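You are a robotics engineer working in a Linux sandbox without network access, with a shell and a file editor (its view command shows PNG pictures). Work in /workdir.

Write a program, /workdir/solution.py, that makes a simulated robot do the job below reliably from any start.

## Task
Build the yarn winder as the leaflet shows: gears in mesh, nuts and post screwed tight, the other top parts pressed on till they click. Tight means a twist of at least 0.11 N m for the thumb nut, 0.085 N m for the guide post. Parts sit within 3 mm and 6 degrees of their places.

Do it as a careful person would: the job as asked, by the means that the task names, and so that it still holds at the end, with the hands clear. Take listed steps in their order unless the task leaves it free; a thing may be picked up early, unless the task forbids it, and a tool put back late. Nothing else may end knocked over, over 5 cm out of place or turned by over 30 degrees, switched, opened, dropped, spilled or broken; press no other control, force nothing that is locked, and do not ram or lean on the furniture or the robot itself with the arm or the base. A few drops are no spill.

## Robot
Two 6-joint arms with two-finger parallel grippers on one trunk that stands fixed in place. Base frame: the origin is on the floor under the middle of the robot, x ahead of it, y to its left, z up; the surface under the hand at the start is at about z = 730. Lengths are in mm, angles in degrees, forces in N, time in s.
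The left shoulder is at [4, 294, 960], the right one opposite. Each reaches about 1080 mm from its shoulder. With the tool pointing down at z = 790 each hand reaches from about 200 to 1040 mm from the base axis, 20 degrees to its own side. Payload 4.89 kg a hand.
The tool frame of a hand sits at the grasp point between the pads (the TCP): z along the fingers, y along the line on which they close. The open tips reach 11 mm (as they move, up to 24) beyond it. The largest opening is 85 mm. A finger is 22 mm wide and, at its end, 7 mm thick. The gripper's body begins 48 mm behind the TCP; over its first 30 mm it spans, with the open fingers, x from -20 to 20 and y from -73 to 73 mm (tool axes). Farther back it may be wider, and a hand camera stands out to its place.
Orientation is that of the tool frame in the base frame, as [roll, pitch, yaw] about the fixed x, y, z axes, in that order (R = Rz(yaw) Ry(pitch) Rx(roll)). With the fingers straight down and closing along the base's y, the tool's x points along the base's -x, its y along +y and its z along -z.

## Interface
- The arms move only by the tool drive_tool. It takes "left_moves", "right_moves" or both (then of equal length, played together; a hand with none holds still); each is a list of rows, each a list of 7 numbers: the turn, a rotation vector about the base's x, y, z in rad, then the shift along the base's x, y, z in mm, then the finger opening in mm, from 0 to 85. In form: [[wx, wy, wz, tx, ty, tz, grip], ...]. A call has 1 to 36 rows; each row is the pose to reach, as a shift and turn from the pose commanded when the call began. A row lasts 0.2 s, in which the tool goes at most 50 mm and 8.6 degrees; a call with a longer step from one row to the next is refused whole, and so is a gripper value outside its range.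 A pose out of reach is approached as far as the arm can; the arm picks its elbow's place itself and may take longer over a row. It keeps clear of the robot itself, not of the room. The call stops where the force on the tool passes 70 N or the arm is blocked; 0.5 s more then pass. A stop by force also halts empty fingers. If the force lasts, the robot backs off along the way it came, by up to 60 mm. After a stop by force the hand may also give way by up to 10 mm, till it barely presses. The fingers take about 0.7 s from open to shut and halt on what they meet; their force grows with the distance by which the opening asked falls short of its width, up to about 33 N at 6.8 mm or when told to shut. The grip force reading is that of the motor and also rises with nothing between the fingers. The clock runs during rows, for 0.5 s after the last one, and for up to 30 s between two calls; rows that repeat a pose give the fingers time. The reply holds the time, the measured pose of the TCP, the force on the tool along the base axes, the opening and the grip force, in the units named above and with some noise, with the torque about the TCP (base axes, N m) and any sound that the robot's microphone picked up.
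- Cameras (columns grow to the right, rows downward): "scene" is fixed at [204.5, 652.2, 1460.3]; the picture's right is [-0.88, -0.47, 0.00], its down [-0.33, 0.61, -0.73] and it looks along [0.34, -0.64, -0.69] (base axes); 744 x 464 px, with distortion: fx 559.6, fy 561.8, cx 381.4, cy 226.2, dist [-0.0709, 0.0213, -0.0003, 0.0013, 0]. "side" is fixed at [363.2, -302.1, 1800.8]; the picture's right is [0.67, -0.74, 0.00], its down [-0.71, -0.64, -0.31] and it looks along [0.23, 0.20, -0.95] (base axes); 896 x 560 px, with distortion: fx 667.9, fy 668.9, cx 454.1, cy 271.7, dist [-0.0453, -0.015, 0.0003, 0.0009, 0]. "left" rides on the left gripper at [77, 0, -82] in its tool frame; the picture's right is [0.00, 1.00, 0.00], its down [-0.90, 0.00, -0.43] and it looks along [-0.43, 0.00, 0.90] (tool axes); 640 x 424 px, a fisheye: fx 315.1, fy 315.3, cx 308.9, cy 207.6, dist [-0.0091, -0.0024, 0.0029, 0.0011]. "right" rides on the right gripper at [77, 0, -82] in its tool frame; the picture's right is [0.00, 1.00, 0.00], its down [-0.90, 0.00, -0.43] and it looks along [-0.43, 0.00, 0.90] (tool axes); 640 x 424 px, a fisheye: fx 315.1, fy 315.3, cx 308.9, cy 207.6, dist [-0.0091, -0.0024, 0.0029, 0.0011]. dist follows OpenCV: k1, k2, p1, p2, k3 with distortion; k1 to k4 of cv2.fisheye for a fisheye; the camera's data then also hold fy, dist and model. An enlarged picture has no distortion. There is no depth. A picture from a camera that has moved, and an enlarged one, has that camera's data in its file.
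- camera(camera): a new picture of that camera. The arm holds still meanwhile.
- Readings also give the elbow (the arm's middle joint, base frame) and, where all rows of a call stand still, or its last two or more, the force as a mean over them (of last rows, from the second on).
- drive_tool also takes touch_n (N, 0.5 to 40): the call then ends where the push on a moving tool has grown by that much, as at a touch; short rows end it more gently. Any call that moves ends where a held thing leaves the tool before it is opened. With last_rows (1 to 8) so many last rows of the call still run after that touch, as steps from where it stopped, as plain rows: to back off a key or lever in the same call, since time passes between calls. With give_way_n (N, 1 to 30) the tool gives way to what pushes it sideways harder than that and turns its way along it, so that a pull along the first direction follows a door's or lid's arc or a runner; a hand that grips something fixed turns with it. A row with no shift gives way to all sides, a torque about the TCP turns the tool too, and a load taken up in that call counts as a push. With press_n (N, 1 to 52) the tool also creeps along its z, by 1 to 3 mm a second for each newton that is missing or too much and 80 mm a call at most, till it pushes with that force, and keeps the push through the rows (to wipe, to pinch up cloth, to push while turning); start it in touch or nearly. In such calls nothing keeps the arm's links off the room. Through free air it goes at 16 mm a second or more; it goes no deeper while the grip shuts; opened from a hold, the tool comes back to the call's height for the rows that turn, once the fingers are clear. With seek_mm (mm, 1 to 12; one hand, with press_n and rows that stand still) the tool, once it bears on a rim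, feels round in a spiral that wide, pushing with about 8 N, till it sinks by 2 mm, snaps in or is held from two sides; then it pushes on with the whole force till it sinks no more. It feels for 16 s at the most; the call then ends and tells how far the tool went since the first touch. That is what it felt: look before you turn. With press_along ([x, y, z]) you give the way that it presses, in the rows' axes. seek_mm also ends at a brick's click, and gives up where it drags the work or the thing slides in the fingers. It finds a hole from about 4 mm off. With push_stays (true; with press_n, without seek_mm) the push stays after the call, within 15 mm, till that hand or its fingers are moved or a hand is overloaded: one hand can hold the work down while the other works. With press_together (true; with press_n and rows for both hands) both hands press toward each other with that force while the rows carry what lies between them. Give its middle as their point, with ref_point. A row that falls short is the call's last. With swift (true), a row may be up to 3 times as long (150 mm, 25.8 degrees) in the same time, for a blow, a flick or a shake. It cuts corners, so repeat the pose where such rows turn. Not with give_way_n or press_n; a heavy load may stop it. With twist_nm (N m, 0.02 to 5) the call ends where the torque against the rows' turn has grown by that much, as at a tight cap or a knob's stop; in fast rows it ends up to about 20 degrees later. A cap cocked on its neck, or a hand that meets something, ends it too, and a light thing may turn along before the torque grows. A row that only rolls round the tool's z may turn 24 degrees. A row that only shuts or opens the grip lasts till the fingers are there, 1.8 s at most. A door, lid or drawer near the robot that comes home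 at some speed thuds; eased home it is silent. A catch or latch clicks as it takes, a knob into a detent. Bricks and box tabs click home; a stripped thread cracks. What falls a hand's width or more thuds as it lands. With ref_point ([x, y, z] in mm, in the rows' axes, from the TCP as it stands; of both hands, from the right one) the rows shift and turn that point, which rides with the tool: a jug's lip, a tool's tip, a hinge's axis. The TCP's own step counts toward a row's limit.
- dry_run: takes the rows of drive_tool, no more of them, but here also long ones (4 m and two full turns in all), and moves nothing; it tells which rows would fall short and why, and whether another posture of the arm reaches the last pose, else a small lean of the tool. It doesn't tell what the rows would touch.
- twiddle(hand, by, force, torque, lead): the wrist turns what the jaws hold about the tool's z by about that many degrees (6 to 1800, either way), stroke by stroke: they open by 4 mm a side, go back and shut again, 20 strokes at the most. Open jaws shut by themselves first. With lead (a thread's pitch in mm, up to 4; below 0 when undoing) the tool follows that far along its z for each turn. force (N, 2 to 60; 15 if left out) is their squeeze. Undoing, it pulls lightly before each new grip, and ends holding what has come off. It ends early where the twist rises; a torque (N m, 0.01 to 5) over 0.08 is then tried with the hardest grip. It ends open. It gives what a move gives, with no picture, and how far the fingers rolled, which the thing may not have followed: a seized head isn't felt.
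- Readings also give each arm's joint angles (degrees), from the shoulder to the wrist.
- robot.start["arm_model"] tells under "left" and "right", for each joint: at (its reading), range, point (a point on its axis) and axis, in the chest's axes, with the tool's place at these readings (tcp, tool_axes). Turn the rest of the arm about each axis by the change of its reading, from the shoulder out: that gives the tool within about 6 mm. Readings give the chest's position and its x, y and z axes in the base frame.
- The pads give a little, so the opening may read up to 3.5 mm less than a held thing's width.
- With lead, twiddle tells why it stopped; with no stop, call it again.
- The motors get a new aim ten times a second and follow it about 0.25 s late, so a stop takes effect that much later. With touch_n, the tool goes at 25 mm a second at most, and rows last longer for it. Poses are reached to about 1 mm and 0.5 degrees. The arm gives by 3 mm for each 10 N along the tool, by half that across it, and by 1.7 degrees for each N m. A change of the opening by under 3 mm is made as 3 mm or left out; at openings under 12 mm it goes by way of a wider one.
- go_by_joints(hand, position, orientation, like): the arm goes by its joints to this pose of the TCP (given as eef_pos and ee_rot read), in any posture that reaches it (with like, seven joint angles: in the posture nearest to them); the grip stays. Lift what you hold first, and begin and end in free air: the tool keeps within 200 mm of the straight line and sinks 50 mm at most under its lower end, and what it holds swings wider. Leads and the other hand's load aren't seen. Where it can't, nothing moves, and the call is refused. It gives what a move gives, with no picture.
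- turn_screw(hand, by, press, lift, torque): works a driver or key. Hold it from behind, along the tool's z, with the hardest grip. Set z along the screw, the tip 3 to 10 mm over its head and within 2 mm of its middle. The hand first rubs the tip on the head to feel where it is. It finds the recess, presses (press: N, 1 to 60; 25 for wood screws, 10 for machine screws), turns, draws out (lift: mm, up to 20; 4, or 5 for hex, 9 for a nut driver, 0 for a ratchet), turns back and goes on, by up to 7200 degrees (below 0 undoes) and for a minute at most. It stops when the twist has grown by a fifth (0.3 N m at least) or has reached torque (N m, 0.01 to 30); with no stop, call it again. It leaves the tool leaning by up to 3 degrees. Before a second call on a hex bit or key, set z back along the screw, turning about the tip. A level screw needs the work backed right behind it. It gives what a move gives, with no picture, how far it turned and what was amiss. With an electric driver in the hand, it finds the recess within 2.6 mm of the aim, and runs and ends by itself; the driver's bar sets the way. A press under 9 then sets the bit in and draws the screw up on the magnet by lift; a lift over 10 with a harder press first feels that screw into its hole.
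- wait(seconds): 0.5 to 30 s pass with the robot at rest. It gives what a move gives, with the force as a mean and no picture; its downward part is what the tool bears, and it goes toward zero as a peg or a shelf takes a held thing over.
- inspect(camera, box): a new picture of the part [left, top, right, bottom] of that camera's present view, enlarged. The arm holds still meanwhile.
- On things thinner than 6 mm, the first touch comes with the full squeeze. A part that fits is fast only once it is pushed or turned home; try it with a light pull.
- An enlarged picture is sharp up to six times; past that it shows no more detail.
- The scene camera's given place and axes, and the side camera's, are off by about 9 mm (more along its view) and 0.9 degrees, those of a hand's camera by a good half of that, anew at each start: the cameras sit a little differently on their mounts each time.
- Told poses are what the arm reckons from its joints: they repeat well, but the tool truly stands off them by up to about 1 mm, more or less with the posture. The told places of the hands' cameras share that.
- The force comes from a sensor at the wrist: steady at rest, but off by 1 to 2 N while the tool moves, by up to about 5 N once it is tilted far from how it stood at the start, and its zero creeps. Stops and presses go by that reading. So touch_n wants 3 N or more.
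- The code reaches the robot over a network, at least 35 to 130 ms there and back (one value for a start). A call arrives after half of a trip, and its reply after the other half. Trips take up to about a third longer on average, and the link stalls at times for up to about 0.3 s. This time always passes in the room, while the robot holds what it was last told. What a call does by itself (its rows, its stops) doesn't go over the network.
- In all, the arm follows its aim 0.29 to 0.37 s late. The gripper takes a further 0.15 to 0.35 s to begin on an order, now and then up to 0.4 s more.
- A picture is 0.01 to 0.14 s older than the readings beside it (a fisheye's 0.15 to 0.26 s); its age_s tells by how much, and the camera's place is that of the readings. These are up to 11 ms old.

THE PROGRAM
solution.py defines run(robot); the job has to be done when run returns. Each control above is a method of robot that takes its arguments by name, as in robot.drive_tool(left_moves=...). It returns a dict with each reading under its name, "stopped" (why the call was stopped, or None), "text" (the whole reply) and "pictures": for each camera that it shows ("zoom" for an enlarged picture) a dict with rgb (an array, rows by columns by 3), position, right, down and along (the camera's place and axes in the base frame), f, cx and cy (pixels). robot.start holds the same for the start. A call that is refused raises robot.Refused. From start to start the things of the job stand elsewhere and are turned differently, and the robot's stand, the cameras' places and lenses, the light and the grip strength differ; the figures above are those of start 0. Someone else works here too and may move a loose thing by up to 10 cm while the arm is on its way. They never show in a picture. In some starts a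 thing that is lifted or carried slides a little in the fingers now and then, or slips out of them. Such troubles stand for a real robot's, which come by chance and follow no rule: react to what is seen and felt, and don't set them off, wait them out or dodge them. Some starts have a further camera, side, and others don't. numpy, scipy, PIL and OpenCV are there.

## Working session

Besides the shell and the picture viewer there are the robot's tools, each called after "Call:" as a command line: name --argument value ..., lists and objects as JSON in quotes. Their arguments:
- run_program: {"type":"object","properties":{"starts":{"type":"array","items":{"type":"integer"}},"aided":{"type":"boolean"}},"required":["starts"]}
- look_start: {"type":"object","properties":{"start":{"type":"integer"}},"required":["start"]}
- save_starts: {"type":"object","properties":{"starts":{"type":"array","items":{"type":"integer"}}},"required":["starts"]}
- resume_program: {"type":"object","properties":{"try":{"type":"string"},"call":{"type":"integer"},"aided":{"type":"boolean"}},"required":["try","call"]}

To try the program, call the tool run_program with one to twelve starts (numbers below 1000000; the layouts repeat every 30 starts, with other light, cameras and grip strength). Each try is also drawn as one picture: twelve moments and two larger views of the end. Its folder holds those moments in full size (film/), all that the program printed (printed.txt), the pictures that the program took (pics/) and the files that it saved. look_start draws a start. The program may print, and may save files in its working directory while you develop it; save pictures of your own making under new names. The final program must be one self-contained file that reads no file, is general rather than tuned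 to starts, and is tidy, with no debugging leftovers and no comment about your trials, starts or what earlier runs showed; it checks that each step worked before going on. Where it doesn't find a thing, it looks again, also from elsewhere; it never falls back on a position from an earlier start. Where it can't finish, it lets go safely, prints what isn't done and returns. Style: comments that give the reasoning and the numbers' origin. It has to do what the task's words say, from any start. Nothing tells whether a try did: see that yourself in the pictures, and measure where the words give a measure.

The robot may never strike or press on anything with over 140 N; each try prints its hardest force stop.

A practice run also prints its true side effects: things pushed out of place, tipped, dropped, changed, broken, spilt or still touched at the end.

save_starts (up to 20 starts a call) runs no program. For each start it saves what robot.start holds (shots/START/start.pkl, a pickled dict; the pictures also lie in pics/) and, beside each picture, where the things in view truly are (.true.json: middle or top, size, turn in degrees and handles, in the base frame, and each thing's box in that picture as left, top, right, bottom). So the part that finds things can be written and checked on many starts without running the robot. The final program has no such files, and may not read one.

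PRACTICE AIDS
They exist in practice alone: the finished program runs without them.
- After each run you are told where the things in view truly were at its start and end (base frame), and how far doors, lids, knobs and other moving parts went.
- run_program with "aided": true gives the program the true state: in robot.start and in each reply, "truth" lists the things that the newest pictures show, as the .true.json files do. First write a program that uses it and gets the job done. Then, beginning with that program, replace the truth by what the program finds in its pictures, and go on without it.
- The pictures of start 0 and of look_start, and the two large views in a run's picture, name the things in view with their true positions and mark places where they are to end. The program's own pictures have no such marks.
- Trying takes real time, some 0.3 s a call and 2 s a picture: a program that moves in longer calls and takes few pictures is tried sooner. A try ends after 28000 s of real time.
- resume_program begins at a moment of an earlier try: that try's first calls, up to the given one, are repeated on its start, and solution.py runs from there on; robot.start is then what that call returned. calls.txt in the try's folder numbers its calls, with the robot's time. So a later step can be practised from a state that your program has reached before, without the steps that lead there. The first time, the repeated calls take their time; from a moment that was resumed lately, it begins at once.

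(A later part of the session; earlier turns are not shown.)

View /tmp/o.png

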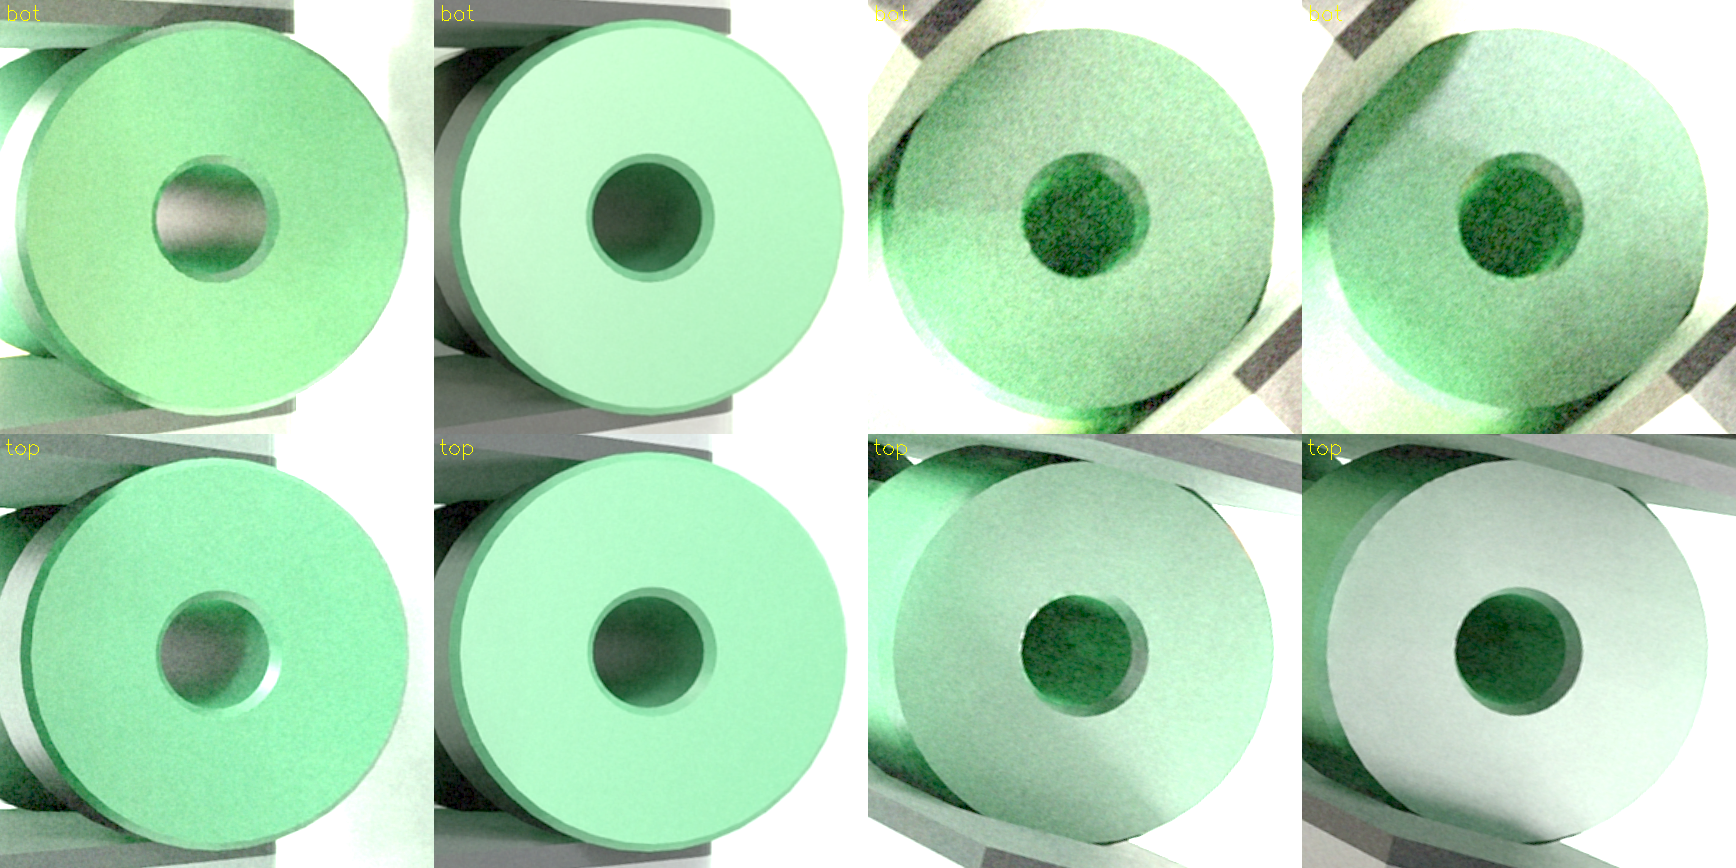

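```bash
cd /workdir
cat > dev/log.sh <<'E'
#!/bin/bash
# condensed log
grep -v "^   same" /workdir/runs/$1/printed.txt | sed -E 's/stopped in row [0-9]+ \((left|right) hand\): the force on the tool changed by as much as was asked[^[]*/TOUCH /; s/the twist at the wrist rose to the torque asked for/TIGHT/; s/ +/ /g' | cut -c1-${2:-170}
E
chmod +x dev/log.sh; dev/log.sh 016_start2 | grep -v "^==" 
```

```text
cal left [ 1.2 -2. -1.1] [670.1 -46.4 750.5] -0.03 0.2 25
cal right [-1. 2.8 4.2] [670.9 -46.5 749.7] 0.05 0.19 24
stock [528.0, 396.0] [] [('thumb nut', [585.0, -21.0, 737.0], True), ('thumb nut', [828.0, 88.0, 737.0], True), ('thumb nut', [759.0, -91.0, 737.0], True), ('winding cone
plan shift right (0, 0, 5, False) 36 [ 505. -126. 731.]
locate spacer right [593.3 -80.8 734.8] 0.68 T:[-0.3 -0.2 0.2] tilt 0/0 yaw -121.0/0
grip 22.0 22 25.1 [ 0.1 -0.3 -0.3] [0.0, 0.4, 0.4]
hold spacer 0.83 [0.37 0.46 0.1 ] [ 0. 0.3 -0. ] 22.0 T:[-0.2 -0.4 0.7] tilt 0/0 yaw -121.0/0 dbg 1
hold spacer 0.77 [-0.07 0.46 0.15] [-0. 0.3 -0. ] 22.0 T:[ 0.2 -0.3 0.7] tilt 1/1 yaw -121.0/-0 dbg 2
set down [ 0.2 -0.3 -0.8] True [0.1, 0.2, 0.6]
plan mount left (330, 0, 0, False) 36 [ 670. -105. 751.]
locate spacer left [ 505.4 -126.7 735.5] 0.63 T:[-0.4 -0.3 -0.5] tilt 0/0 yaw -121.0/0
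grip 22.0 22 25.9 [ 0.1 -0.1 -0.7] [0.7, -0.4, -0.3]
hold spacer 0.7 [-0.05 -0.14 0.07] [ 0. -0.1 0. ] 22.0 T:[-0.2 0.6 -0.3] tilt 0/0 yaw -121.0/-0 dbg 3
hold spacer 0.71 [ 0. -0.14 -0.09] [-0. -0.2 0. ] 22.0 T:[-0.1 0.5 -0.7] tilt 1/0 yaw -121.0/-0 dbg 4
put on spacer on the right axle left [ 0.19 -0.25 -0.16] TOUCH [0.3, -0.2, 0.9]
seen spacer on the right axle [-0.04 -0.12 0.86] 0.0 0.93 T:[ 0. 0.2 -1.4] tilt 0/0 yaw -142.0/-0
plan mount right (0, 0, 0, False) 36 [671. -32. 750.]
locate spacer right [ 621.2 -365.6 734.7] 0.64 T:[-0.2 0.6 0.3] tilt 0/0 yaw -56.0/0
grip 22.0 22 24.5 [ 0.1 -0.2 -0.2] [0.2, -0.1, 0.6]
hold spacer 0.78 [0.3 0.4 0.1] [-0. 0.2 0. ] 22.0 T:[0.1 0.4 0.6] tilt 0/0 yaw -56.0/-1 dbg 6
hold spacer 0.78 [-0.19 0.42 0.15] [ 0. -0.1 -0. ] 22.0 T:[ 0.1 -0.1 0.6] tilt 0/0 yaw -10.0/45 dbg 7
put on spacer on the middle axle right [-0.1 0.02 -0.26] TOUCH [0.2, 0.5, 1.0]
seen spacer on the middle axle [0.01 0.26 0.04] 0.0 0.93 T:[-0.8 -0. 0.2] tilt 0/0 yaw -11.0/45
plan shift right (45, 26, 0, False) 36 [ 505. -246. 731.]
locate spacer right [ 500.4 -439.9 734.7] 0.73 T:[-0.4 -0.1 0.3] tilt 0/0 yaw -37.0/0
grip 21.7 22 30.3 [ 0.4 0.2 -0.3] [-0.7, -0.1, -0.1]
hold spacer 0.77 [0.33 0.49 0.25] [ 0. -0.1 0. ] 21.7 T:[0.4 0.1 0.7] tilt 0/0 yaw -37.0/-0 dbg 9
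hold spacer 0.75 [-0.05 0.45 0.08] [ 0. -0.1 -0. ] 21.7 T:[0.6 0.4 0.5] tilt 0/0 yaw -37.0/-0 dbg 10
set down [ 0.6 0.3 -1. ] True [-0.5, 0.1, 0.2]
plan mount right (0, 0, 0, False) 36 [671. 14. 750.]
locate spacer right [ 505.7 -245.3 734.7] 0.63 T:[-0.7 -0.7 0.3] tilt 0/0 yaw -37.0/0
grip 20.6 22 30.4 [ 0.8 -0.4 -0.2] [0.2, 0.1, 1.0]
hold spacer 0.78 [0.25 0.45 0.06] [-0. 0.2 0. ] 20.6 T:[-0.3 -0.4 -0. ] tilt 0/0 yaw -37.0/0 dbg 11
hold spacer 0.83 [-0.06 0.45 0.09] [-0. 0. 0.] 20.6 T:[-0.6 -0.7 0.9] tilt 0/0 yaw -37.0/-0 dbg 12
put on spacer on the tall axle right [-0.56 -0.4 6.02] None [-1.1, 2.5, 1.2]
seen spacer on the tall axle [-0.03 -0.14 -0.25] -0.0 0.93 T:[-0.9 -0.5 0.5] tilt 0/0 yaw -39.0/0
locate small gear right [ 814.5 -257.2 754.7] 0.6 T:[-0.5 0.2 0.3] tilt 0/0 yaw -26.0/4
plan mount right (15, 0, 0, False) 38 [671. 14. 760.]
locate small gear right [ 814.5 -257.4 754.7] 0.58 T:[-0.5 0.4 0.3] tilt 0/0 yaw -26.0/4
grip 23.1 24 29.8 [-0. -0.5 -0.4] [-0.5, -0.3, 0.7]
hold small gear 0.58 [0.41 0.65 0.08] [-0. 0. -0.7] 23.1 T:[ 0.1 -0.4 0.8] tilt 0/0 yaw -26.0/5 dbg 14
hold small gear 0.59 [-0.02 0.53 0.09] [-0. 0.2 -0. ] 23.1 T:[-0.2 -0.2 0.3] tilt 0/0 yaw -1.0/30 dbg 15
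put on small gear on the tall axle right [-0.49 -1. 56.91] TOUCH [-0.2, 0.7, 0.2]
put on small gear on the tall axle right [-0.42 -0.23 -0.08] stopped in row 2 (right hand): it sank and bears again, or is held from two sides; the commanded pose is now 
seen small gear on the tall axle [-0.01 -0.03 -0.96] 0.8 0.55 T:[-0.9 -0.6 1.2] tilt 0/0 yaw 1.0/31
locate middle gear right [ 937.5 -441.8 740.8] 0.71 T:[-0.5 0.8 0.2] tilt 0/0 yaw -40.0/-0
plan shift right (315, -26, 0, False) 40 [ 505. -246. 730.]
locate middle gear right [ 937.9 -441. 740.8] 0.53 T:[-0.9 0. 0.2] tilt 0/0 yaw -40.0/-0
grip 25.2 26 30.6 [-0.8 -0.5 -1.2] [0.1, -0.5, -0.7]
hold middle gear 0.69 [ 0.47 0.36 -0.35] [-0. 0.1 -0.1] 25.2 T:[-0.2 -1.1 0.2] tilt 0/0 yaw -40.0/20 dbg 17
hold middle gear 0.7 [-0.05 0.4 0.07] [0. 0. 0.] 25.2 T:[ 0.3 -0.3 -0.2] tilt 0/0 yaw -1.0/60 dbg 18
set down [ 0.6 -0.9 0.2] True [0.4, -0.8, 0.1]
locate middle gear right [ 506.2 -246.9 740.8] 0.73 T:[-0.2 -0.1 0.2] tilt 0/0 yaw -1.0/-1
plan mount right (15, 0, 0, False) 40 [671. -32. 760.]
locate middle gear right [ 506.5 -246.9 740.8] 0.66 T:[-0.5 -0.1 0.2] tilt 0/0 yaw -1.0/-1
grip 25.9 26 25.4 [-0.1 -0.3 -0.2] [-0.3, 0.2, 0.7]
hold middle gear 0.71 [0.8 0.38 0.06] [-0. 0.1 -0.1] 25.9 T:[-0. 0. 0.2] tilt 0/0 yaw -1.0/59 dbg 19
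hold middle gear 0.64 [-0.04 0.38 -0.01] [ 0. -0.1 -0. ] 25.9 T:[-0.3 0.6 -0.3] tilt 0/0 yaw 60.0/120 dbg 20
put on middle gear on the middle axle right [-0.48 -0.01 0.18] TOUCH [-0.5, -0.1, 1.3]
seen middle gear on the middle axle [ 0.05 0.08 -0.12] -0.3 0.66 T:[-0.8 0.2 0.4] tilt 0/0 yaw 60.0/120
locate large gear right [ 655.1 -255.9 740.8] 0.7 T:[-0.1 -0.1 0.2] tilt 0/0 yaw -33.0/-33
plan mount right (45, 0, 0, False) 42 [ 671. -105. 760.]
locate large gear right [ 655.3 -255.6 740.9] 0.64 T:[-0.3 -0.4 0.1] tilt 0/0 yaw -33.0/-33
grip 27.6 28 29.8 [-0.1 -0.1 0.9] [0.5, 0.4, 0.9]
hold large gear 0.69 [ 0.58 0.22 -0.12] [ 0. -0. -0.] 27.6 T:[0.4 0.1 0.2] tilt 0/0 yaw -33.0/-33 dbg 22
hold large gear 0.73 [ 0.09 0.32 -0.16] [ 0. 0.1 -0. ] 27.6 T:[-0.6 -0.4 -0.1] tilt 0/0 yaw -90.0/-90 dbg 23
put on large gear on the right axle right [-0.42 -0.55 0.42] TOUCH [-1.0, 0.8, 0.7]
seen large gear on the right axle [-0.22 0.03 0.13] -0.1 0.57 T:[-1. -0.1 0.1] tilt 0/0 yaw -90.0/-90
locate thumb nut right [584.4 -17.3 736.2] 0.6 T:[-1.4 -0.7 -0.2] tilt 0/0 yaw 58.0/0
plan mount right (0, 0, 0, False) 38 [671. -32. 783.]
locate thumb nut right [584. -17.5 736.2] 0.63 T:[-1. -0.5 -0.2] tilt 0/0 yaw 58.0/0
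grip 24.1 24 30.5 [-0.3 -0.4 0.9] [-0.3, 0.1, 0.7]
hold thumb nut 0.71 [ 0.71 0.42 -0.03] [-0. 0.2 0. ] 24.1 T:[-0.5 -0.5 -0.3] tilt 0/0 yaw 58.0/-0 dbg 25
hold thumb nut 0.76 [0. 0.41 0.06] [ 0. -0. -0.] 24.1 T:[-0.5 -0.3 0.5] tilt 0/0 yaw 118.0/60 dbg 26
put on thumb nut on the middle axle right [-0.58 0.36 5.76] TOUCH [-0.5, 0.3, 1.0]
twiddle [1.04 0.03 3.67] 1090.0 None [ 0.1 -0.8 0. ]
twiddle [-0.59 0.29 0.23] 900.0 None [ 0.6 -0.4 0. ]
twiddle [0.18 0.46 0.03] 131.0 TIGHT [-0.4 0.1 0. ]
seen thumb nut on the middle axle [ 0.06 -0.09 -0.86] -0.0 0.65 T:[-1. 0.2 0.3] tilt 0/0 yaw 118.0/60
locate thumb nut right [759.4 -88.4 736.2] 0.67 T:[-0.4 -0.6 -0.2] tilt 0/0 yaw -88.0/0
plan mount right (0, 0, 0, False) 38 [ 671. -105. 783.]
locate thumb nut right [759. -88.5 736.2] 0.58 T:[-0. -0.5 -0.2] tilt 0/0 yaw -88.0/0
grip 24.1 24 25.2 [-0.5 -0.2 0.3] [-0.2, 0.5, 0.2]
hold thumb nut 0.72 [0.39 0.41 0.09] [-0. 0.2 0. ] 24.1 T:[-0.7 -0.8 -0.1] tilt 0/0 yaw -88.0/-0 dbg 28
hold thumb nut 0.75 [-0.02 0.38 0.01] [ 0. -0.1 -0. ] 24.1 T:[-0.6 0.3 0.7] tilt 0/0 yaw -28.0/60 dbg 29
put on thumb nut on the right axle right [-0.25 0.54 5.86] TOUCH [-0.5, 0.0, 1.0]
twiddle [-0.57 0.45 3.06] 1100.0 None [ 0.1 -0. 0. ]
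twiddle [-0.34 0.23 1.51] 900.0 None [-0.2 -0.8 0. ]
twiddle [ 0.66 -0.01 0.7 ] 131.0 TIGHT [ 0.1 0.2 -0. ]
seen thumb nut on the right axle [-0.01 -0.02 -1.03] -0.0 0.57 T:[-1. 0.1 1.5] tilt 0/0 yaw -24.0/60
locate platter left [745.4 206.7 738.5] 0.66 T:[-0.4 0.3 -0.5] tilt 0/0 yaw -9.0/0
plan mount left (345, 0, 0, False) 50 [670. 14. 801.]
locate platter left [745.4 206.5 738.5] 0.55 T:[-0.4 0.5 -0.5] tilt 0/0 yaw -9.0/0
grip 35.7 35.8 30.5 [-0.7 0.1 0.6] [0.2, 0.0, -0.8]
hold platter 0.63 [-0.07 -0.24 -0.1 ] [ 0. -0. -0.] 35.7 T:[-0.9 0.5 -0.3] tilt 0/0 yaw -9.0/-0 dbg 31
hold platter 0.57 [ 0.03 -0.22 -0.04] [-0. 0.1 -0. ] 35.7 T:[-0. 0.5 -0.1] tilt 0/0 yaw -9.0/-0 dbg 32
put on platter on the tall axle left [0.42 0.27 1.52] TOUCH [0.8, -0.1, 0.3]
press 14 [670.2 13.7 830.2] None [0.4, 0.5, 13.4]
press 19 [670.7 13.1 829.9] None [-0.4, 1.0, 17.0]
press 20 [670.9 13.9 841.3] None [-1.9, -0.1, 20.0]
 [ 267 heard snap ]
press 27 [670.6 13.4 840.5] None [-6.1, 3.0, 27.2]
seen platter on the tall axle [ 0.04 -0.01 1.42] 0.0 0.28 T:[-0.1 -0.7 -1.9] tilt 0/0 yaw -9.0/-0
locate thumb nut left [829.8 87.6 737. ] 0.69 T:[-0.8 -0.6 -1. ] tilt 0/0 yaw 138.0/0
plan mount left (0, 0, 0, False) 38 [670. 14. 818.]
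locate thumb nut left [829.8 87.1 737. ] 0.6 T:[-0.8 -0.1 -1. ] tilt 0/0 yaw 138.0/0
grip 23.1 24 30.3 [ 0.2 -0.2 -0.6] [0.5, 0.2, -0.2]
hold thumb nut 0.63 [ 0.06 -0.15 0.23] [-0. 0.5 -0. ] 23.1 T:[-0.8 0.2 -0.1] tilt 0/1 yaw 138.0/-0 dbg 34
hold thumb nut 0.65 [-0.01 -0.18 0.1 ] [-0. 0.3 -0. ] 22.8 T:[-0.2 0.5 -0.7] tilt 1/0 yaw 114.0/-30 dbg 35
put on thumb nut on the tall axle left [ 0.15 -0.23 5.72] TOUCH [1.1, -0.2, -0.7]
twiddle [ 0.45 -0.02 3.94] 1040.0 None [-1.1 -1. 0. ]
twiddle [ 0.3 -0.08 1.24] 900.0 None [-0.8 0.1 0. ]
twiddle [-0.42 -0.24 0.53] 204.0 TIGHT [-0. -0.2 0. ]
seen thumb nut on the tall axle [ 0.05 -0.08 0.28] -0.0 0.44 T:[-0.1 0.4 -0.8] tilt 0/0 yaw 116.0/-30
locate guide post left [603.6 240.2 740.5] 0.57 T:[ 0.4 0.8 -0.5] tilt 92/92 yaw 35.0/-145
plan stand left (180, 58, 0, False) 32 [505. -46. 731.]
locate guide post left [603.6 240.9 740.5] 0.61 T:[ 0.4 0.1 -0.5] tilt 92/92 yaw 35.0/-145
grip 17.8 18.0 22.4 [0.7 0.7 0.7] [2.0, 0.0, 1.3]
hold guide post 0.52 [-1.6 -0.27 0.91] [-0. 0.5 0. ] 17.8 T:[ 2.5 1.1 -0.4] tilt 92/92 yaw 9.0/-160 dbg 37
hold guide post 0.57 [ 0.09 -0.29 -0.02] [ 0. -0.2 -0. ] 17.8 T:[-0.4 -0.5 2.5] tilt 1/0 yaw 61.0/-120 dbg 38
set down [-0.3 -0.2 -2.6] True [2.1, 1.5, 1.8]
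locate guide post left [505.2 -46.2 771. ] 0.56 T:[-0.2 0.2 -1. ] tilt 0/0 yaw 61.0/0
plan mount left (345, 0, 0, False) 32 [640. 102. 751.]
locate guide post left [505.1 -46.5 771. ] 0.56 T:[-0.1 0.5 -1. ] tilt 0/0 yaw 61.0/0
grip 17.8 18 21.7 [0.1 0.1 0. ] [0.5, -0.1, 0.8]
hold guide post 0.47 [-0.44 -0.07 0.07] [ 0. -0.2 -0. ] 17.8 T:[-0.4 -0.1 -0.3] tilt 0/0 yaw 61.0/-0 dbg 39
hold guide post 0.53 [ 0.36 0.08 -0.1 ] [-0. 0.1 -0. ] 17.8 T:[-0.3 -0.2 -0.7] tilt 1/0 yaw 61.0/0 dbg 40
put on guide post on the front stud left [-0.13 -0.43 3.47] TOUCH [1.1, -0.5, -0.7]
twiddle [-0.83 -0.62 2.57] 1050.0 None [-0.3 0.5 0. ]
twiddle [ 0.8 -0.25 0.86] 20.0 TIGHT [-0.1 -0.4 0. ]
seen guide post on the front stud [-0.08 -0.2 -0.54] 0.0 0.61 T:[-0.1 0.1 0.5] tilt 0/0 yaw 64.0/-0
locate tension spool right [ 767. -401.5 741.7] 0.43 T:[-0. 0.5 -0.7] tilt 90/90 yaw -110.0/160
plan stand right (180, 58, 0, False) 38 [ 545. -246. 730.]
locate tension spool right [ 767.2 -400.8 741.6] 0.59 T:[-0.2 -0.2 -0.6] tilt 90/90 yaw -110.0/160
grip 24.1 24.0 25.1 [ 0.6 -0.8 0.1] [0.5, -0.8, -1.4]
hold tension spool 0.56 [ 0.72 0.49 -0.4 ] [-0. 0.6 -0. ] 24.1 T:[ 0.3 -0.5 0.7] tilt 90/89 yaw -109.0/156 dbg 42
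hold tension spool 0.8 [-1.14 0.4 1.47] [ 0. -0.7 0. ] 24.1 T:[-0.1 -0.8 0.8] tilt 1/1 yaw -91.0/180 dbg 43
set down [-0. -0.4 -0.2] True [-1.4, 0.4, 0.1]
plan mount right (15, 0, 0, False) 38 [706. 102. 750.]
locate tension spool right [ 545.6 -246.4 744.7] 0.68 T:[-0.6 -0.6 0.3] tilt 0/0 yaw -91.0/0
grip 22.8 24 30.7 [0.2 0.3 0. ] [0.1, 0.0, 0.2]
hold tension spool 0.74 [0.05 0.45 0.08] [ 0. -0.1 -0. ] 22.8 T:[-0.6 -0.1 0.9] tilt 0/0 yaw -91.0/-0 dbg 44
SETBACK there is no free way for the hand
hold tension spool 0.74 [-0. 0.42 0.04] [-0. 0. 0.] 22.8 T:[-0.5 -0.1 -0.1] tilt 0/0 yaw -91.0/-0 dbg 45
hold tension spool 0.74 [-0.01 0.42 0.02] [ 0. -0. -0.] 22.8 T:[ 0. -0.2 1. ] tilt 0/0 yaw -91.0/-0 dbg 46
set down [-0.1 -0.4 -0.3] True [0.0, -0.1, 0.9]
plan mount right (15, 0, 0, False) 38 [706. 102. 750.]
locate tension spool right [ 545.5 -246.2 744.7] 0.68 T:[-0.5 0.2 0.3] tilt 0/0 yaw -91.0/0
grip 22.8 24 30.3 [-0.4 -0.2 -0.9] [-0.3, -0.2, 0.7]
hold tension spool 0.77 [ 0.11 0.42 -0.02] [ 0. -0.1 0. ] 22.8 T:[-0.4 -0.1 0. ] tilt 0/0 yaw -92.0/-0 dbg 47
hold tension spool 0.83 [ 0.03 0.43 -0.04] [-0. 0. 0.] 22.8 T:[ 0.2 -0.6 0.5] tilt 0/0 yaw -77.0/15 dbg 48
put on tension spool on the rear pin right [-0.16 0.07 1.39] TOUCH [-0.6, -0.5, 1.4]
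press 14 [705.4 101.9 776.4] None [-4.2, -2.8, 13.8]
 [ 380 heard snap ]
press 19 [705. 101.6 775.2] None [-5.4, -3.9, 20.0]
seen tension spool on the rear pin [-0.09 0.31 -1.11] 0.0 0.41 T:[-0.7 -0.3 1.4] tilt 0/0 yaw -77.0/15
locate guide eye left [830.9 314.3 738.9] 0.49 T:[-0.2 0.3 -0.9] tilt 98/98 yaw 134.0/-46
plan stand left (180, 58, 0, False) 32 [545. 274. 731.]
locate guide eye left [830.8 315.1 738.8] 0.6 T:[-0. -0.6 -0.8] tilt 98/98 yaw 134.0/-44
grip 17.5 18.0 24.6 [-0.5 0.8 -0.4] [2.1, 1.6, 0.3]
hold guide eye 0.67 [-0.73 -0.09 0.76] [ 2.4 0.1 -1.5] 17.5 T:[ 0.9 0.5 -0.8] tilt 98/98 yaw 134.0/-46 dbg 50
hold guide eye 0.6 [-0.01 -0.05 0.04] [ 0.3 0.1 -0.2] 17.5 T:[0.1 0.2 1.4] tilt 1/0 yaw -40.0/140 dbg 51
set down [-0.2 -0.3 1.7] True [4.8, -2.2, 4.3]
locate guide eye left [547.5 274.1 748. ] 0.48 T:[-0.5 -0.1 -0.5] tilt 0/0 yaw -41.0/139
plan mount left (225, 0, 0, False) 32 [640. 102. 822.]
locate guide eye left [547.3 273.7 748. ] 0.53 T:[-0.3 0.3 -0.5] tilt 0/0 yaw -41.0/139
grip 17.5 18 26.7 [-0.3 -0.1 -0.2] [0.5, 0.2, -0.7]
hold guide eye 0.6 [-0.14 -0.17 0.02] [-0. -0. -0.] 17.5 T:[-0.4 -0.5 -0.6] tilt 0/0 yaw -40.0/139 dbg 52
hold guide eye 0.67 [-0.07 -0.18 0.07] [-0. 0.1 -0.2] 17.5 T:[-0.5 0.6 -0.2] tilt 0/0 yaw -90.0/90 dbg 53
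put on guide eye on the front stud left [0.01 0.16 0.38] TOUCH [1.2, -1.7, 0.0]
 [ 420 heard snap ]
press 14 [639.9 102.1 848.4] None [-0.9, -1.6, 12.5]
seen guide eye on the front stud [-0.17 0.14 0.06] 0.1 0.65 T:[ 0. 0. -1.6] tilt 0/0 yaw -90.0/90
locate winding cone left [528.7 119.1 752.8] 0.57 T:[ 0.3 -0.1 -0.8] tilt 94/94 yaw 47.0/-133
plan stand left (180, 58, 0, False) 57 [505. 34. 731.]
locate winding cone left [528.7 119.2 752.7] 0.5 T:[ 0.3 -0.2 -0.7] tilt 94/94 yaw 47.0/-133
grip 42.3 42.7 30.5 [-0.1 -0.1 0.5] [2.2, 1.1, 0.8]
hold winding cone 0.54 [-0.77 -0.37 0.67] [ 0. -0.8 -0. ] 42.3 T:[ 1. 0.5 -0.5] tilt 94/94 yaw 61.0/-133 dbg 55
 [ 436 stopped stopped in row 4 (left hand): the held thing left the tool; the commanded pose is now the measured one [510.5, 29.0, 811.2] [380.2, -400.7, 1080.5] ]
SETBACK the hand was stopped on its way: stopped in row 4 (left hand): the held thing left the tool; the commanded pose is now the measured one
SETBACK the winding cone slipped from the fingers
looked for winding cone [] [[546.0, -28.0, 753.0]]
locate winding cone left [547.4 -26.7 752.7] 0.54 T:[-0.4 -0.3 -0.7] tilt 94/94 yaw 53.0/122
plan stand right (180, 58, 0, False) 57 [505. -46. 730.]
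locate winding cone right [547.3 -28. 751.8] 0.52 T:[-0.3 1. 0.2] tilt 94/94 yaw 53.0/122
grip 42.3 42.7 30.1 [ 0.2 -0.4 0.4] [-0.5, 1.4, 1.0]
hold winding cone 0.42 [ 3.05 0.75 -1.71] [-0. 0.5 0. ] 42.3 T:[-1.7 2.8 0.3] tilt 93/93 yaw 53.0/122 dbg 56
hold winding cone 0.42 [-0.18 0.83 -0.15] [ 0. -4.2 0. ] 42.3 T:[ 0.6 -0.5 -3.1] tilt 6/4 yaw -90.0/-100 dbg 57
set down [-0. 0.2 3.4] True [-0.8, -1.8, -0.6]
locate winding cone right [505. -46.4 774.8] 0.47 T:[-0. -0.6 0.2] tilt 0/0 yaw -91.0/0
plan mount right (30, 0, 0, False) 53 [671. 14. 804.]
locate winding cone right [505.3 -46.4 774.6] 0.49 T:[-0.3 -0.6 0.4] tilt 0/0 yaw -91.0/0
grip 38.5 39.2 29.6 [-0.1 -0. 0. ] [0.5, 0.0, 0.7]
hold winding cone 0.72 [-0.02 0.16 -0.02] [0. 0.1 0. ] 38.5 T:[-1.1 0.2 0.4] tilt 0/0 yaw -91.0/1 dbg 58
hold winding cone 0.73 [ 0.07 0.26 -0. ] [-0. 0. 0.] 38.5 T:[-0.1 -0.2 0.4] tilt 0/0 yaw -91.0/0 dbg 59
put on winding cone on the tall axle right [-0.59 -0.27 2.49] TOUCH [-0.1, -0.4, 1.7]
press 14 [670.9 14.1 888.9] None [-1.5, -1.0, 14.5]
 [ 476 heard snap ]
press 19 [670.8 13.9 888. ] None [-2.5, -2.1, 18.3]
seen winding cone on the tall axle [-0.14 0.18 1.16] -0.0 0.67 T:[-0.8 0.2 0.1] tilt 0/0 yaw -91.0/0
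crank -90.0 [ -0. -89.1 20. ] T:[-0.7 0.4 0.3] tilt 0/0 yaw -90.0/-90
locate crank handle right [ 964.3 -297.5 740.7] 0.59 T:[-0.3 -0.5 0.3] tilt 86/86 yaw 62.0/-118
plan shift right (180, 76, 0, False) 37 [ 570. -236. 739.]
locate crank handle right [ 963.9 -298. 740.7] 0.61 T:[ 0.1 -0. 0.3] tilt 86/86 yaw 62.0/-118
grip 22.8 23.2 29.8 [-0.3 -0.1 -1.3] [0.3, -0.2, 0.6]
hold crank handle 0.57 [ 0.82 0.33 -0.15] [ 0. -0.1 -0. ] 22.8 T:[ 0.1 0.7 -0.7] tilt 86/86 yaw 55.0/-117 dbg 62
hold crank handle 0.75 [-1.03 0.44 0.42] [-0. 0.4 0. ] 22.4 T:[-0.3 0. 0.8] tilt 85/85 yaw -30.0/-156 dbg 63
set down [0.2 0.5 0.4] True [0.9, -0.1, 1.3]
locate crank handle right [ 544.7 -245.6 740.7] 0.57 T:[-0.7 -0.4 0.3] tilt 86/86 yaw -33.0/-158
plan stand right (180, 58, 0, False) 37 [ 505. -126. 730.]
locate crank handle right [ 545.4 -245.6 740.7] 0.61 T:[-1.4 -0.4 0.3] tilt 86/86 yaw -33.0/-158
grip 22.8 23.2 30.1 [-0.3 -0. -0.4] [0.7, 0.0, 0.2]
hold crank handle 0.67 [ 0.59 0.21 -0.36] [-0. -0.3 -0. ] 22.8 T:[ 0.6 0.5 -0.4] tilt 86/86 yaw -42.0/-150 dbg 64
hold crank handle 0.64 [-0.07 0.38 0.11] [-0. -0. 0.] 22.8 T:[-0.5 -0.1 -0.1] tilt 0/0 yaw -49.0/140 dbg 65
set down [ 0.2 -0.4 0.6] True [-0.9, 1.1, 1.8]
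locate crank handle right [ 505.4 -126.3 756.7] 0.54 T:[-0.4 -0.7 0.3] tilt 0/0 yaw -49.0/0
plan mount right (15, 0, 0, False) 37 [ 671. -136. 770.]
locate crank handle right [ 505.7 -126.5 756.7] 0.47 T:[-0.7 -0.5 0.3] tilt 0/0 yaw -49.0/0
grip 22.4 23.2 30.3 [-0.6 0.3 -0.4] [0.4, 0.0, 0.4]
hold crank handle 0.67 [0.64 0.34 0.14] [-0. -0.4 -0. ] 22.4 T:[ 0. -0.1 0.1] tilt 0/0 yaw -49.0/0 dbg 66
hold crank handle 0.79 [-0.15 0.37 0.16] [-0. 0.2 0. ] 22.4 T:[-0. 0.7 0.6] tilt 0/0 yaw 26.0/75 dbg 67
put on crank handle on the crank pin right [-0.1 -0.54 0.96] TOUCH [0.1, -0.4, 1.9]
press 14 [ 672.2 -136.6 821.7] None [-1.3, -3.7, 13.5]
 [ 532 heard snap ]
press 19 [ 672.3 -136.6 820.8] None [-1.3, -3.6, 19.5]
seen crank handle on the crank pin [ 0.01 -0.05 -0.5 ] 0.0 0.07 T:[ 0.9 -0.4 0.8] tilt 0/0 yaw 26.0/75
The yarn winder is built.
```

```bash
cd /workdir && dev/log.sh 016_start1 | grep -E "^(cal|seen|twid|SETB|put on|press| \[|looked|set down|grip)" | head -80
```

```text
cal left [ 2.3 3.2 -0.4] [670.5 -45.9 749.8] 0.11 0.17 23
cal right [ 5.7 -2.6 2.1] [669.3 -46.1 748.7] -0.1 0.18 26
grip 21.6 22 31.5 [ 0.1 0. -0.5] [-0.5, -0.4, 0.6]
put on spacer on the right axle left [ 0.54 0. -0.01] TOUCH [-0.1, -0.4, 0.3]
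seen spacer on the right axle [0.08 0.16 1.41] 0.0 0.86 T:[-0.8 -0.6 -1.2] tilt 0/0 yaw -1.0/-30
grip 21.6 22 30.9 [-0.1 0. -0.5] [-0.1, -0.3, 0.7]
put on spacer on the middle axle left [-0. -0.15 0.26] TOUCH [0.2, -0.8, 1.2]
seen spacer on the middle axle [0.11 0.04 0.44] -0.0 0.93 T:[-0.5 -0.5 -0.3] tilt 0/0 yaw 33.0/45
grip 21.2 22 31.6 [ 0.7 -0.2 -1. ] [-0.2, -0.3, 2.5]
put on spacer on the tall axle right [ 0.03 -0.15 5.74] None [-0.3, -0.2, 0.1]
seen spacer on the tall axle [-0.3 0.02 -0.42] -0.0 0.85 T:[ 0.7 -1.3 1.8] tilt 0/0 yaw -130.0/-60
grip 23.1 24 31.0 [-0.1 0.4 0.1] [0.1, 0.3, 0.6]
set down [ 0.3 -0.2 0.2] True [0.0, 0.0, 0.3]
grip 23.6 24 31.3 [-0.5 0.3 0.1] [-0.4, 0.2, 0.0]
put on small gear on the tall axle right [-0.94 -0.31 -0.38] TOUCH [-0.4, 0.0, 0.9]
seen small gear on the tall axle [-0.05 0.07 -1.3 ] -0.6 0.56 T:[ 0.7 -1.1 2.7] tilt 0/0 yaw 89.0/29
grip 26.0 26 31.3 [ 0.5 -0.1 -0.6] [-0.3, -0.5, 0.7]
put on middle gear on the middle axle right [-0.36 -0.54 0.16] TOUCH [-0.3, -0.5, 0.5]
seen middle gear on the middle axle [-0.05 0.05 -1.21] -0.1 0.52 T:[ 0.8 -0.2 2.6] tilt 0/0 yaw -80.0/40
grip 28.1 28 31.2 [ 0.4 -0.2 -0.3] [-0.4, -0.1, 0.2]
put on large gear on the right axle right [0.85 0.26 0.33] TOUCH [-0.5, -1.2, 1.0]
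seen large gear on the right axle [ 0.1 0.05 -0.9 ] 0.0 0.5 T:[ 0.8 -0.2 2.2] tilt 0/0 yaw -90.0/-90
grip 14.5 24 0.0 [0. 0.4 0.5] [0.5, -0.3, 0.2]
SETBACK the jaws didn't shut on the thumb nut
SETBACK the thumb nut isn't where it was
looked for thumb nut [] [[891.0, 318.0, 736.0], [815.0, 377.0, 736.0], [856.0, 262.0, 736.0]]
grip 23.6 24 31.0 [ 0.3 -0. 0.5] [-0.4, 0.0, 0.0]
put on thumb nut on the middle axle left [-0.04 -0.71 5.57] TOUCH [-0.3, -0.2, 1.3]
twiddle [-0.73 0.79 4.17] 1020.0 None [-0. -0.1 0. ]
twiddle [ 0.27 -0.19 1.64] 900.0 None [-0.2 -0.3 0. ]
twiddle [-0.23 -0.37 0.14] 229.0 TIGHT [ 0.2 -0.1 0. ]
seen thumb nut on the middle axle [ 0.02 -0.04 0.46] 0.0 0.6 T:[-0.5 -0.4 -0.1] tilt 0/0 yaw 111.0/15
grip 23.1 24 30.6 [ 0.4 0.4 -0.4] [0.0, 0.2, 0.7]
put on thumb nut on the right axle left [ 0.09 -0.19 5.52] TOUCH [-0.6, 0.2, 1.1]
twiddle [-0.28 -0.3 3.12] 1020.0 None [-0.3 -0.6 0. ]
twiddle [0.79 0.2 0.4 ] 900.0 None [-0. -0.9 0. ]
twiddle [-1.05 -0.17 -0. ] 228.0 TIGHT [-0. 0.8 0. ]
seen thumb nut on the right axle [ 0.1 -0.03 0.08] 0.0 0.63 T:[-0.7 -0.4 0.3] tilt 0/0 yaw -16.0/-30
grip 35.5 35.8 31.0 [ 0.3 -0.3 -1.1] [-1.1, 0.2, 0.0]
put on platter on the tall axle left [0.19 0.03 1.6 ] TOUCH [-0.9, -0.1, 0.1]
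press 14 [671.4 14.1 828.4] None [-2.1, 0.5, 13.2]
press 19 [671.7 13.7 828.3] None [-1.7, 1.0, 19.2]
press 20 [670.8 13.8 840.6] None [-4.2, 1.1, 19.8]
 [ 254 heard snap ]
press 27 [670.5 13.4 839.9] None [-7.1, 0.0, 27.6]
seen platter on the tall axle [0.06 0.04 1.56] -0.0 0.32 T:[-0.5 -1.3 -1.4] tilt 0/0 yaw 160.0/0
grip 23.6 24 30.9 [-0.2 -0.1 -1.1] [-0.8, -0.2, -0.1]
put on thumb nut on the tall axle left [ 0.15 -0.14 5.62] TOUCH [-0.2, -0.3, 0.2]
twiddle [-0.56 -0.79 3.52] 1040.0 None [-0.3 -0.5 0. ]
twiddle [-0.84 -0.59 0.94] 900.0 None [-0.8 -0.1 0. ]
twiddle [-0.11 0.07 0.44] 203.0 TIGHT [ 0.2 -0.1 0. ]
seen thumb nut on the tall axle [-0.01 -0. 0.37] 0.0 0.45 T:[-0.4 -1.2 -0.2] tilt 0/0 yaw -132.0/-30
grip 18.0 18.0 23.0 [-0.1 0.1 0. ] [0.8, -2.3, 0.5]
set down [ 0.3 -0.3 -0.4] True [1.9, 0.8, 2.3]
grip 18.0 18 21.3 [ 0.4 -0.1 0.1] [0.0, -0.2, 0.2]
put on guide post on the front stud right [-0.5 -0.64 2.95] TOUCH [0.3, -0.4, 0.5]
twiddle [-0.26 -0.34 1.44] 1050.0 None [-0.1 0.5 0. ]
twiddle [-0.01 -0.81 0.33] 9.0 TIGHT [ 0.1 -0.2 0. ]
seen guide post on the front stud [-0.25 0.33 -1.73] -0.0 0.59 T:[ 0.7 -0.8 3.6] tilt 0/0 yaw 66.0/-0
grip 24.0 24.0 31.1 [ 0.4 -0.1 0. ] [0.6, -0.2, 1.1]
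set down [ 0.1 -0.3 1.4] True [1.6, -2.1, 3.5]
grip 23.6 24 26.3 [0.2 0.1 0.9] [-0.5, -0.3, 0.5]
put on tension spool on the rear pin left [ 0.12 -0.26 0.15] TOUCH [-0.8, 0.0, 0.4]
press 14 [705.2 102.9 777.3] None [-4.4, 1.0, 13.3]
press 19 [705.2 102.9 777.3] None [-6.4, 1.9, 19.1]
press 20 [705.3 103.5 803.5] None [-6.0, 1.9, 19.1]
press 27 [705.5 103.5 803.4] None [-7.4, 2.8, 27.3]
press 34 [705.5 103.5 803.4] None [-10.2, 3.2, 33.7]
press 40 [705.5 103.5 803.4] None [-11.5, 4.3, 39.4]
seen tension spool on the rear pin [-0.13 -0.14 0.02] -0.0 0.75 T:[-0.4 -0.8 0.2] tilt 180/0 yaw -91.0/-180
put on tension spool on the rear pin left [-0.83 0.03 0.92] TOUCH [-0.4, -0.7, 0.7]
press 14 [705.5 101.9 773.3] None [-4.6, 1.0, 13.4]
press 19 [705.5 101.9 773.3] None [-6.2, 1.7, 17.5]
press 20 [706.1 102.5 803.5] None [-5.4, 2.1, 19.3]
press 27 [706.2 102.5 803.5] None [-7.4, 2.7, 25.6]
press 34 [706.3 102.5 803.5] None [-9.4, 4.1, 34.0]
press 40 [706.4 102.6 803.5] None [-10.9, 4.1, 38.2]
seen tension spool on the rear pin [ 0.22 0.19 -0.1 ] -0.0 0.68 T:[-0. -1.5 0.3] tilt 180/0 yaw -93.0/-180
put on tension spool on the rear pin left [ 0.1 -0.2 0.8] TOUCH [-0.6, -0.2, 1.5]
press 14 [704.5 102.6 772.9] None [-5.3, 1.5, 15.7]
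```

```bash
cd /workdir && ls && wc -l dev/src/*
```

```text
__pycache__
dev
pics
runs
shots
solution.py
start0
  102 dev/src/10_geom.py
  204 dev/src/20_shapes.py
  163 dev/src/30_vision.py
  198 dev/src/40_arm.py
   91 dev/src/50_calib.py
  292 dev/src/60_survey.py
  184 dev/src/70_plan.py
  532 dev/src/80_build.py
 1766 total
```

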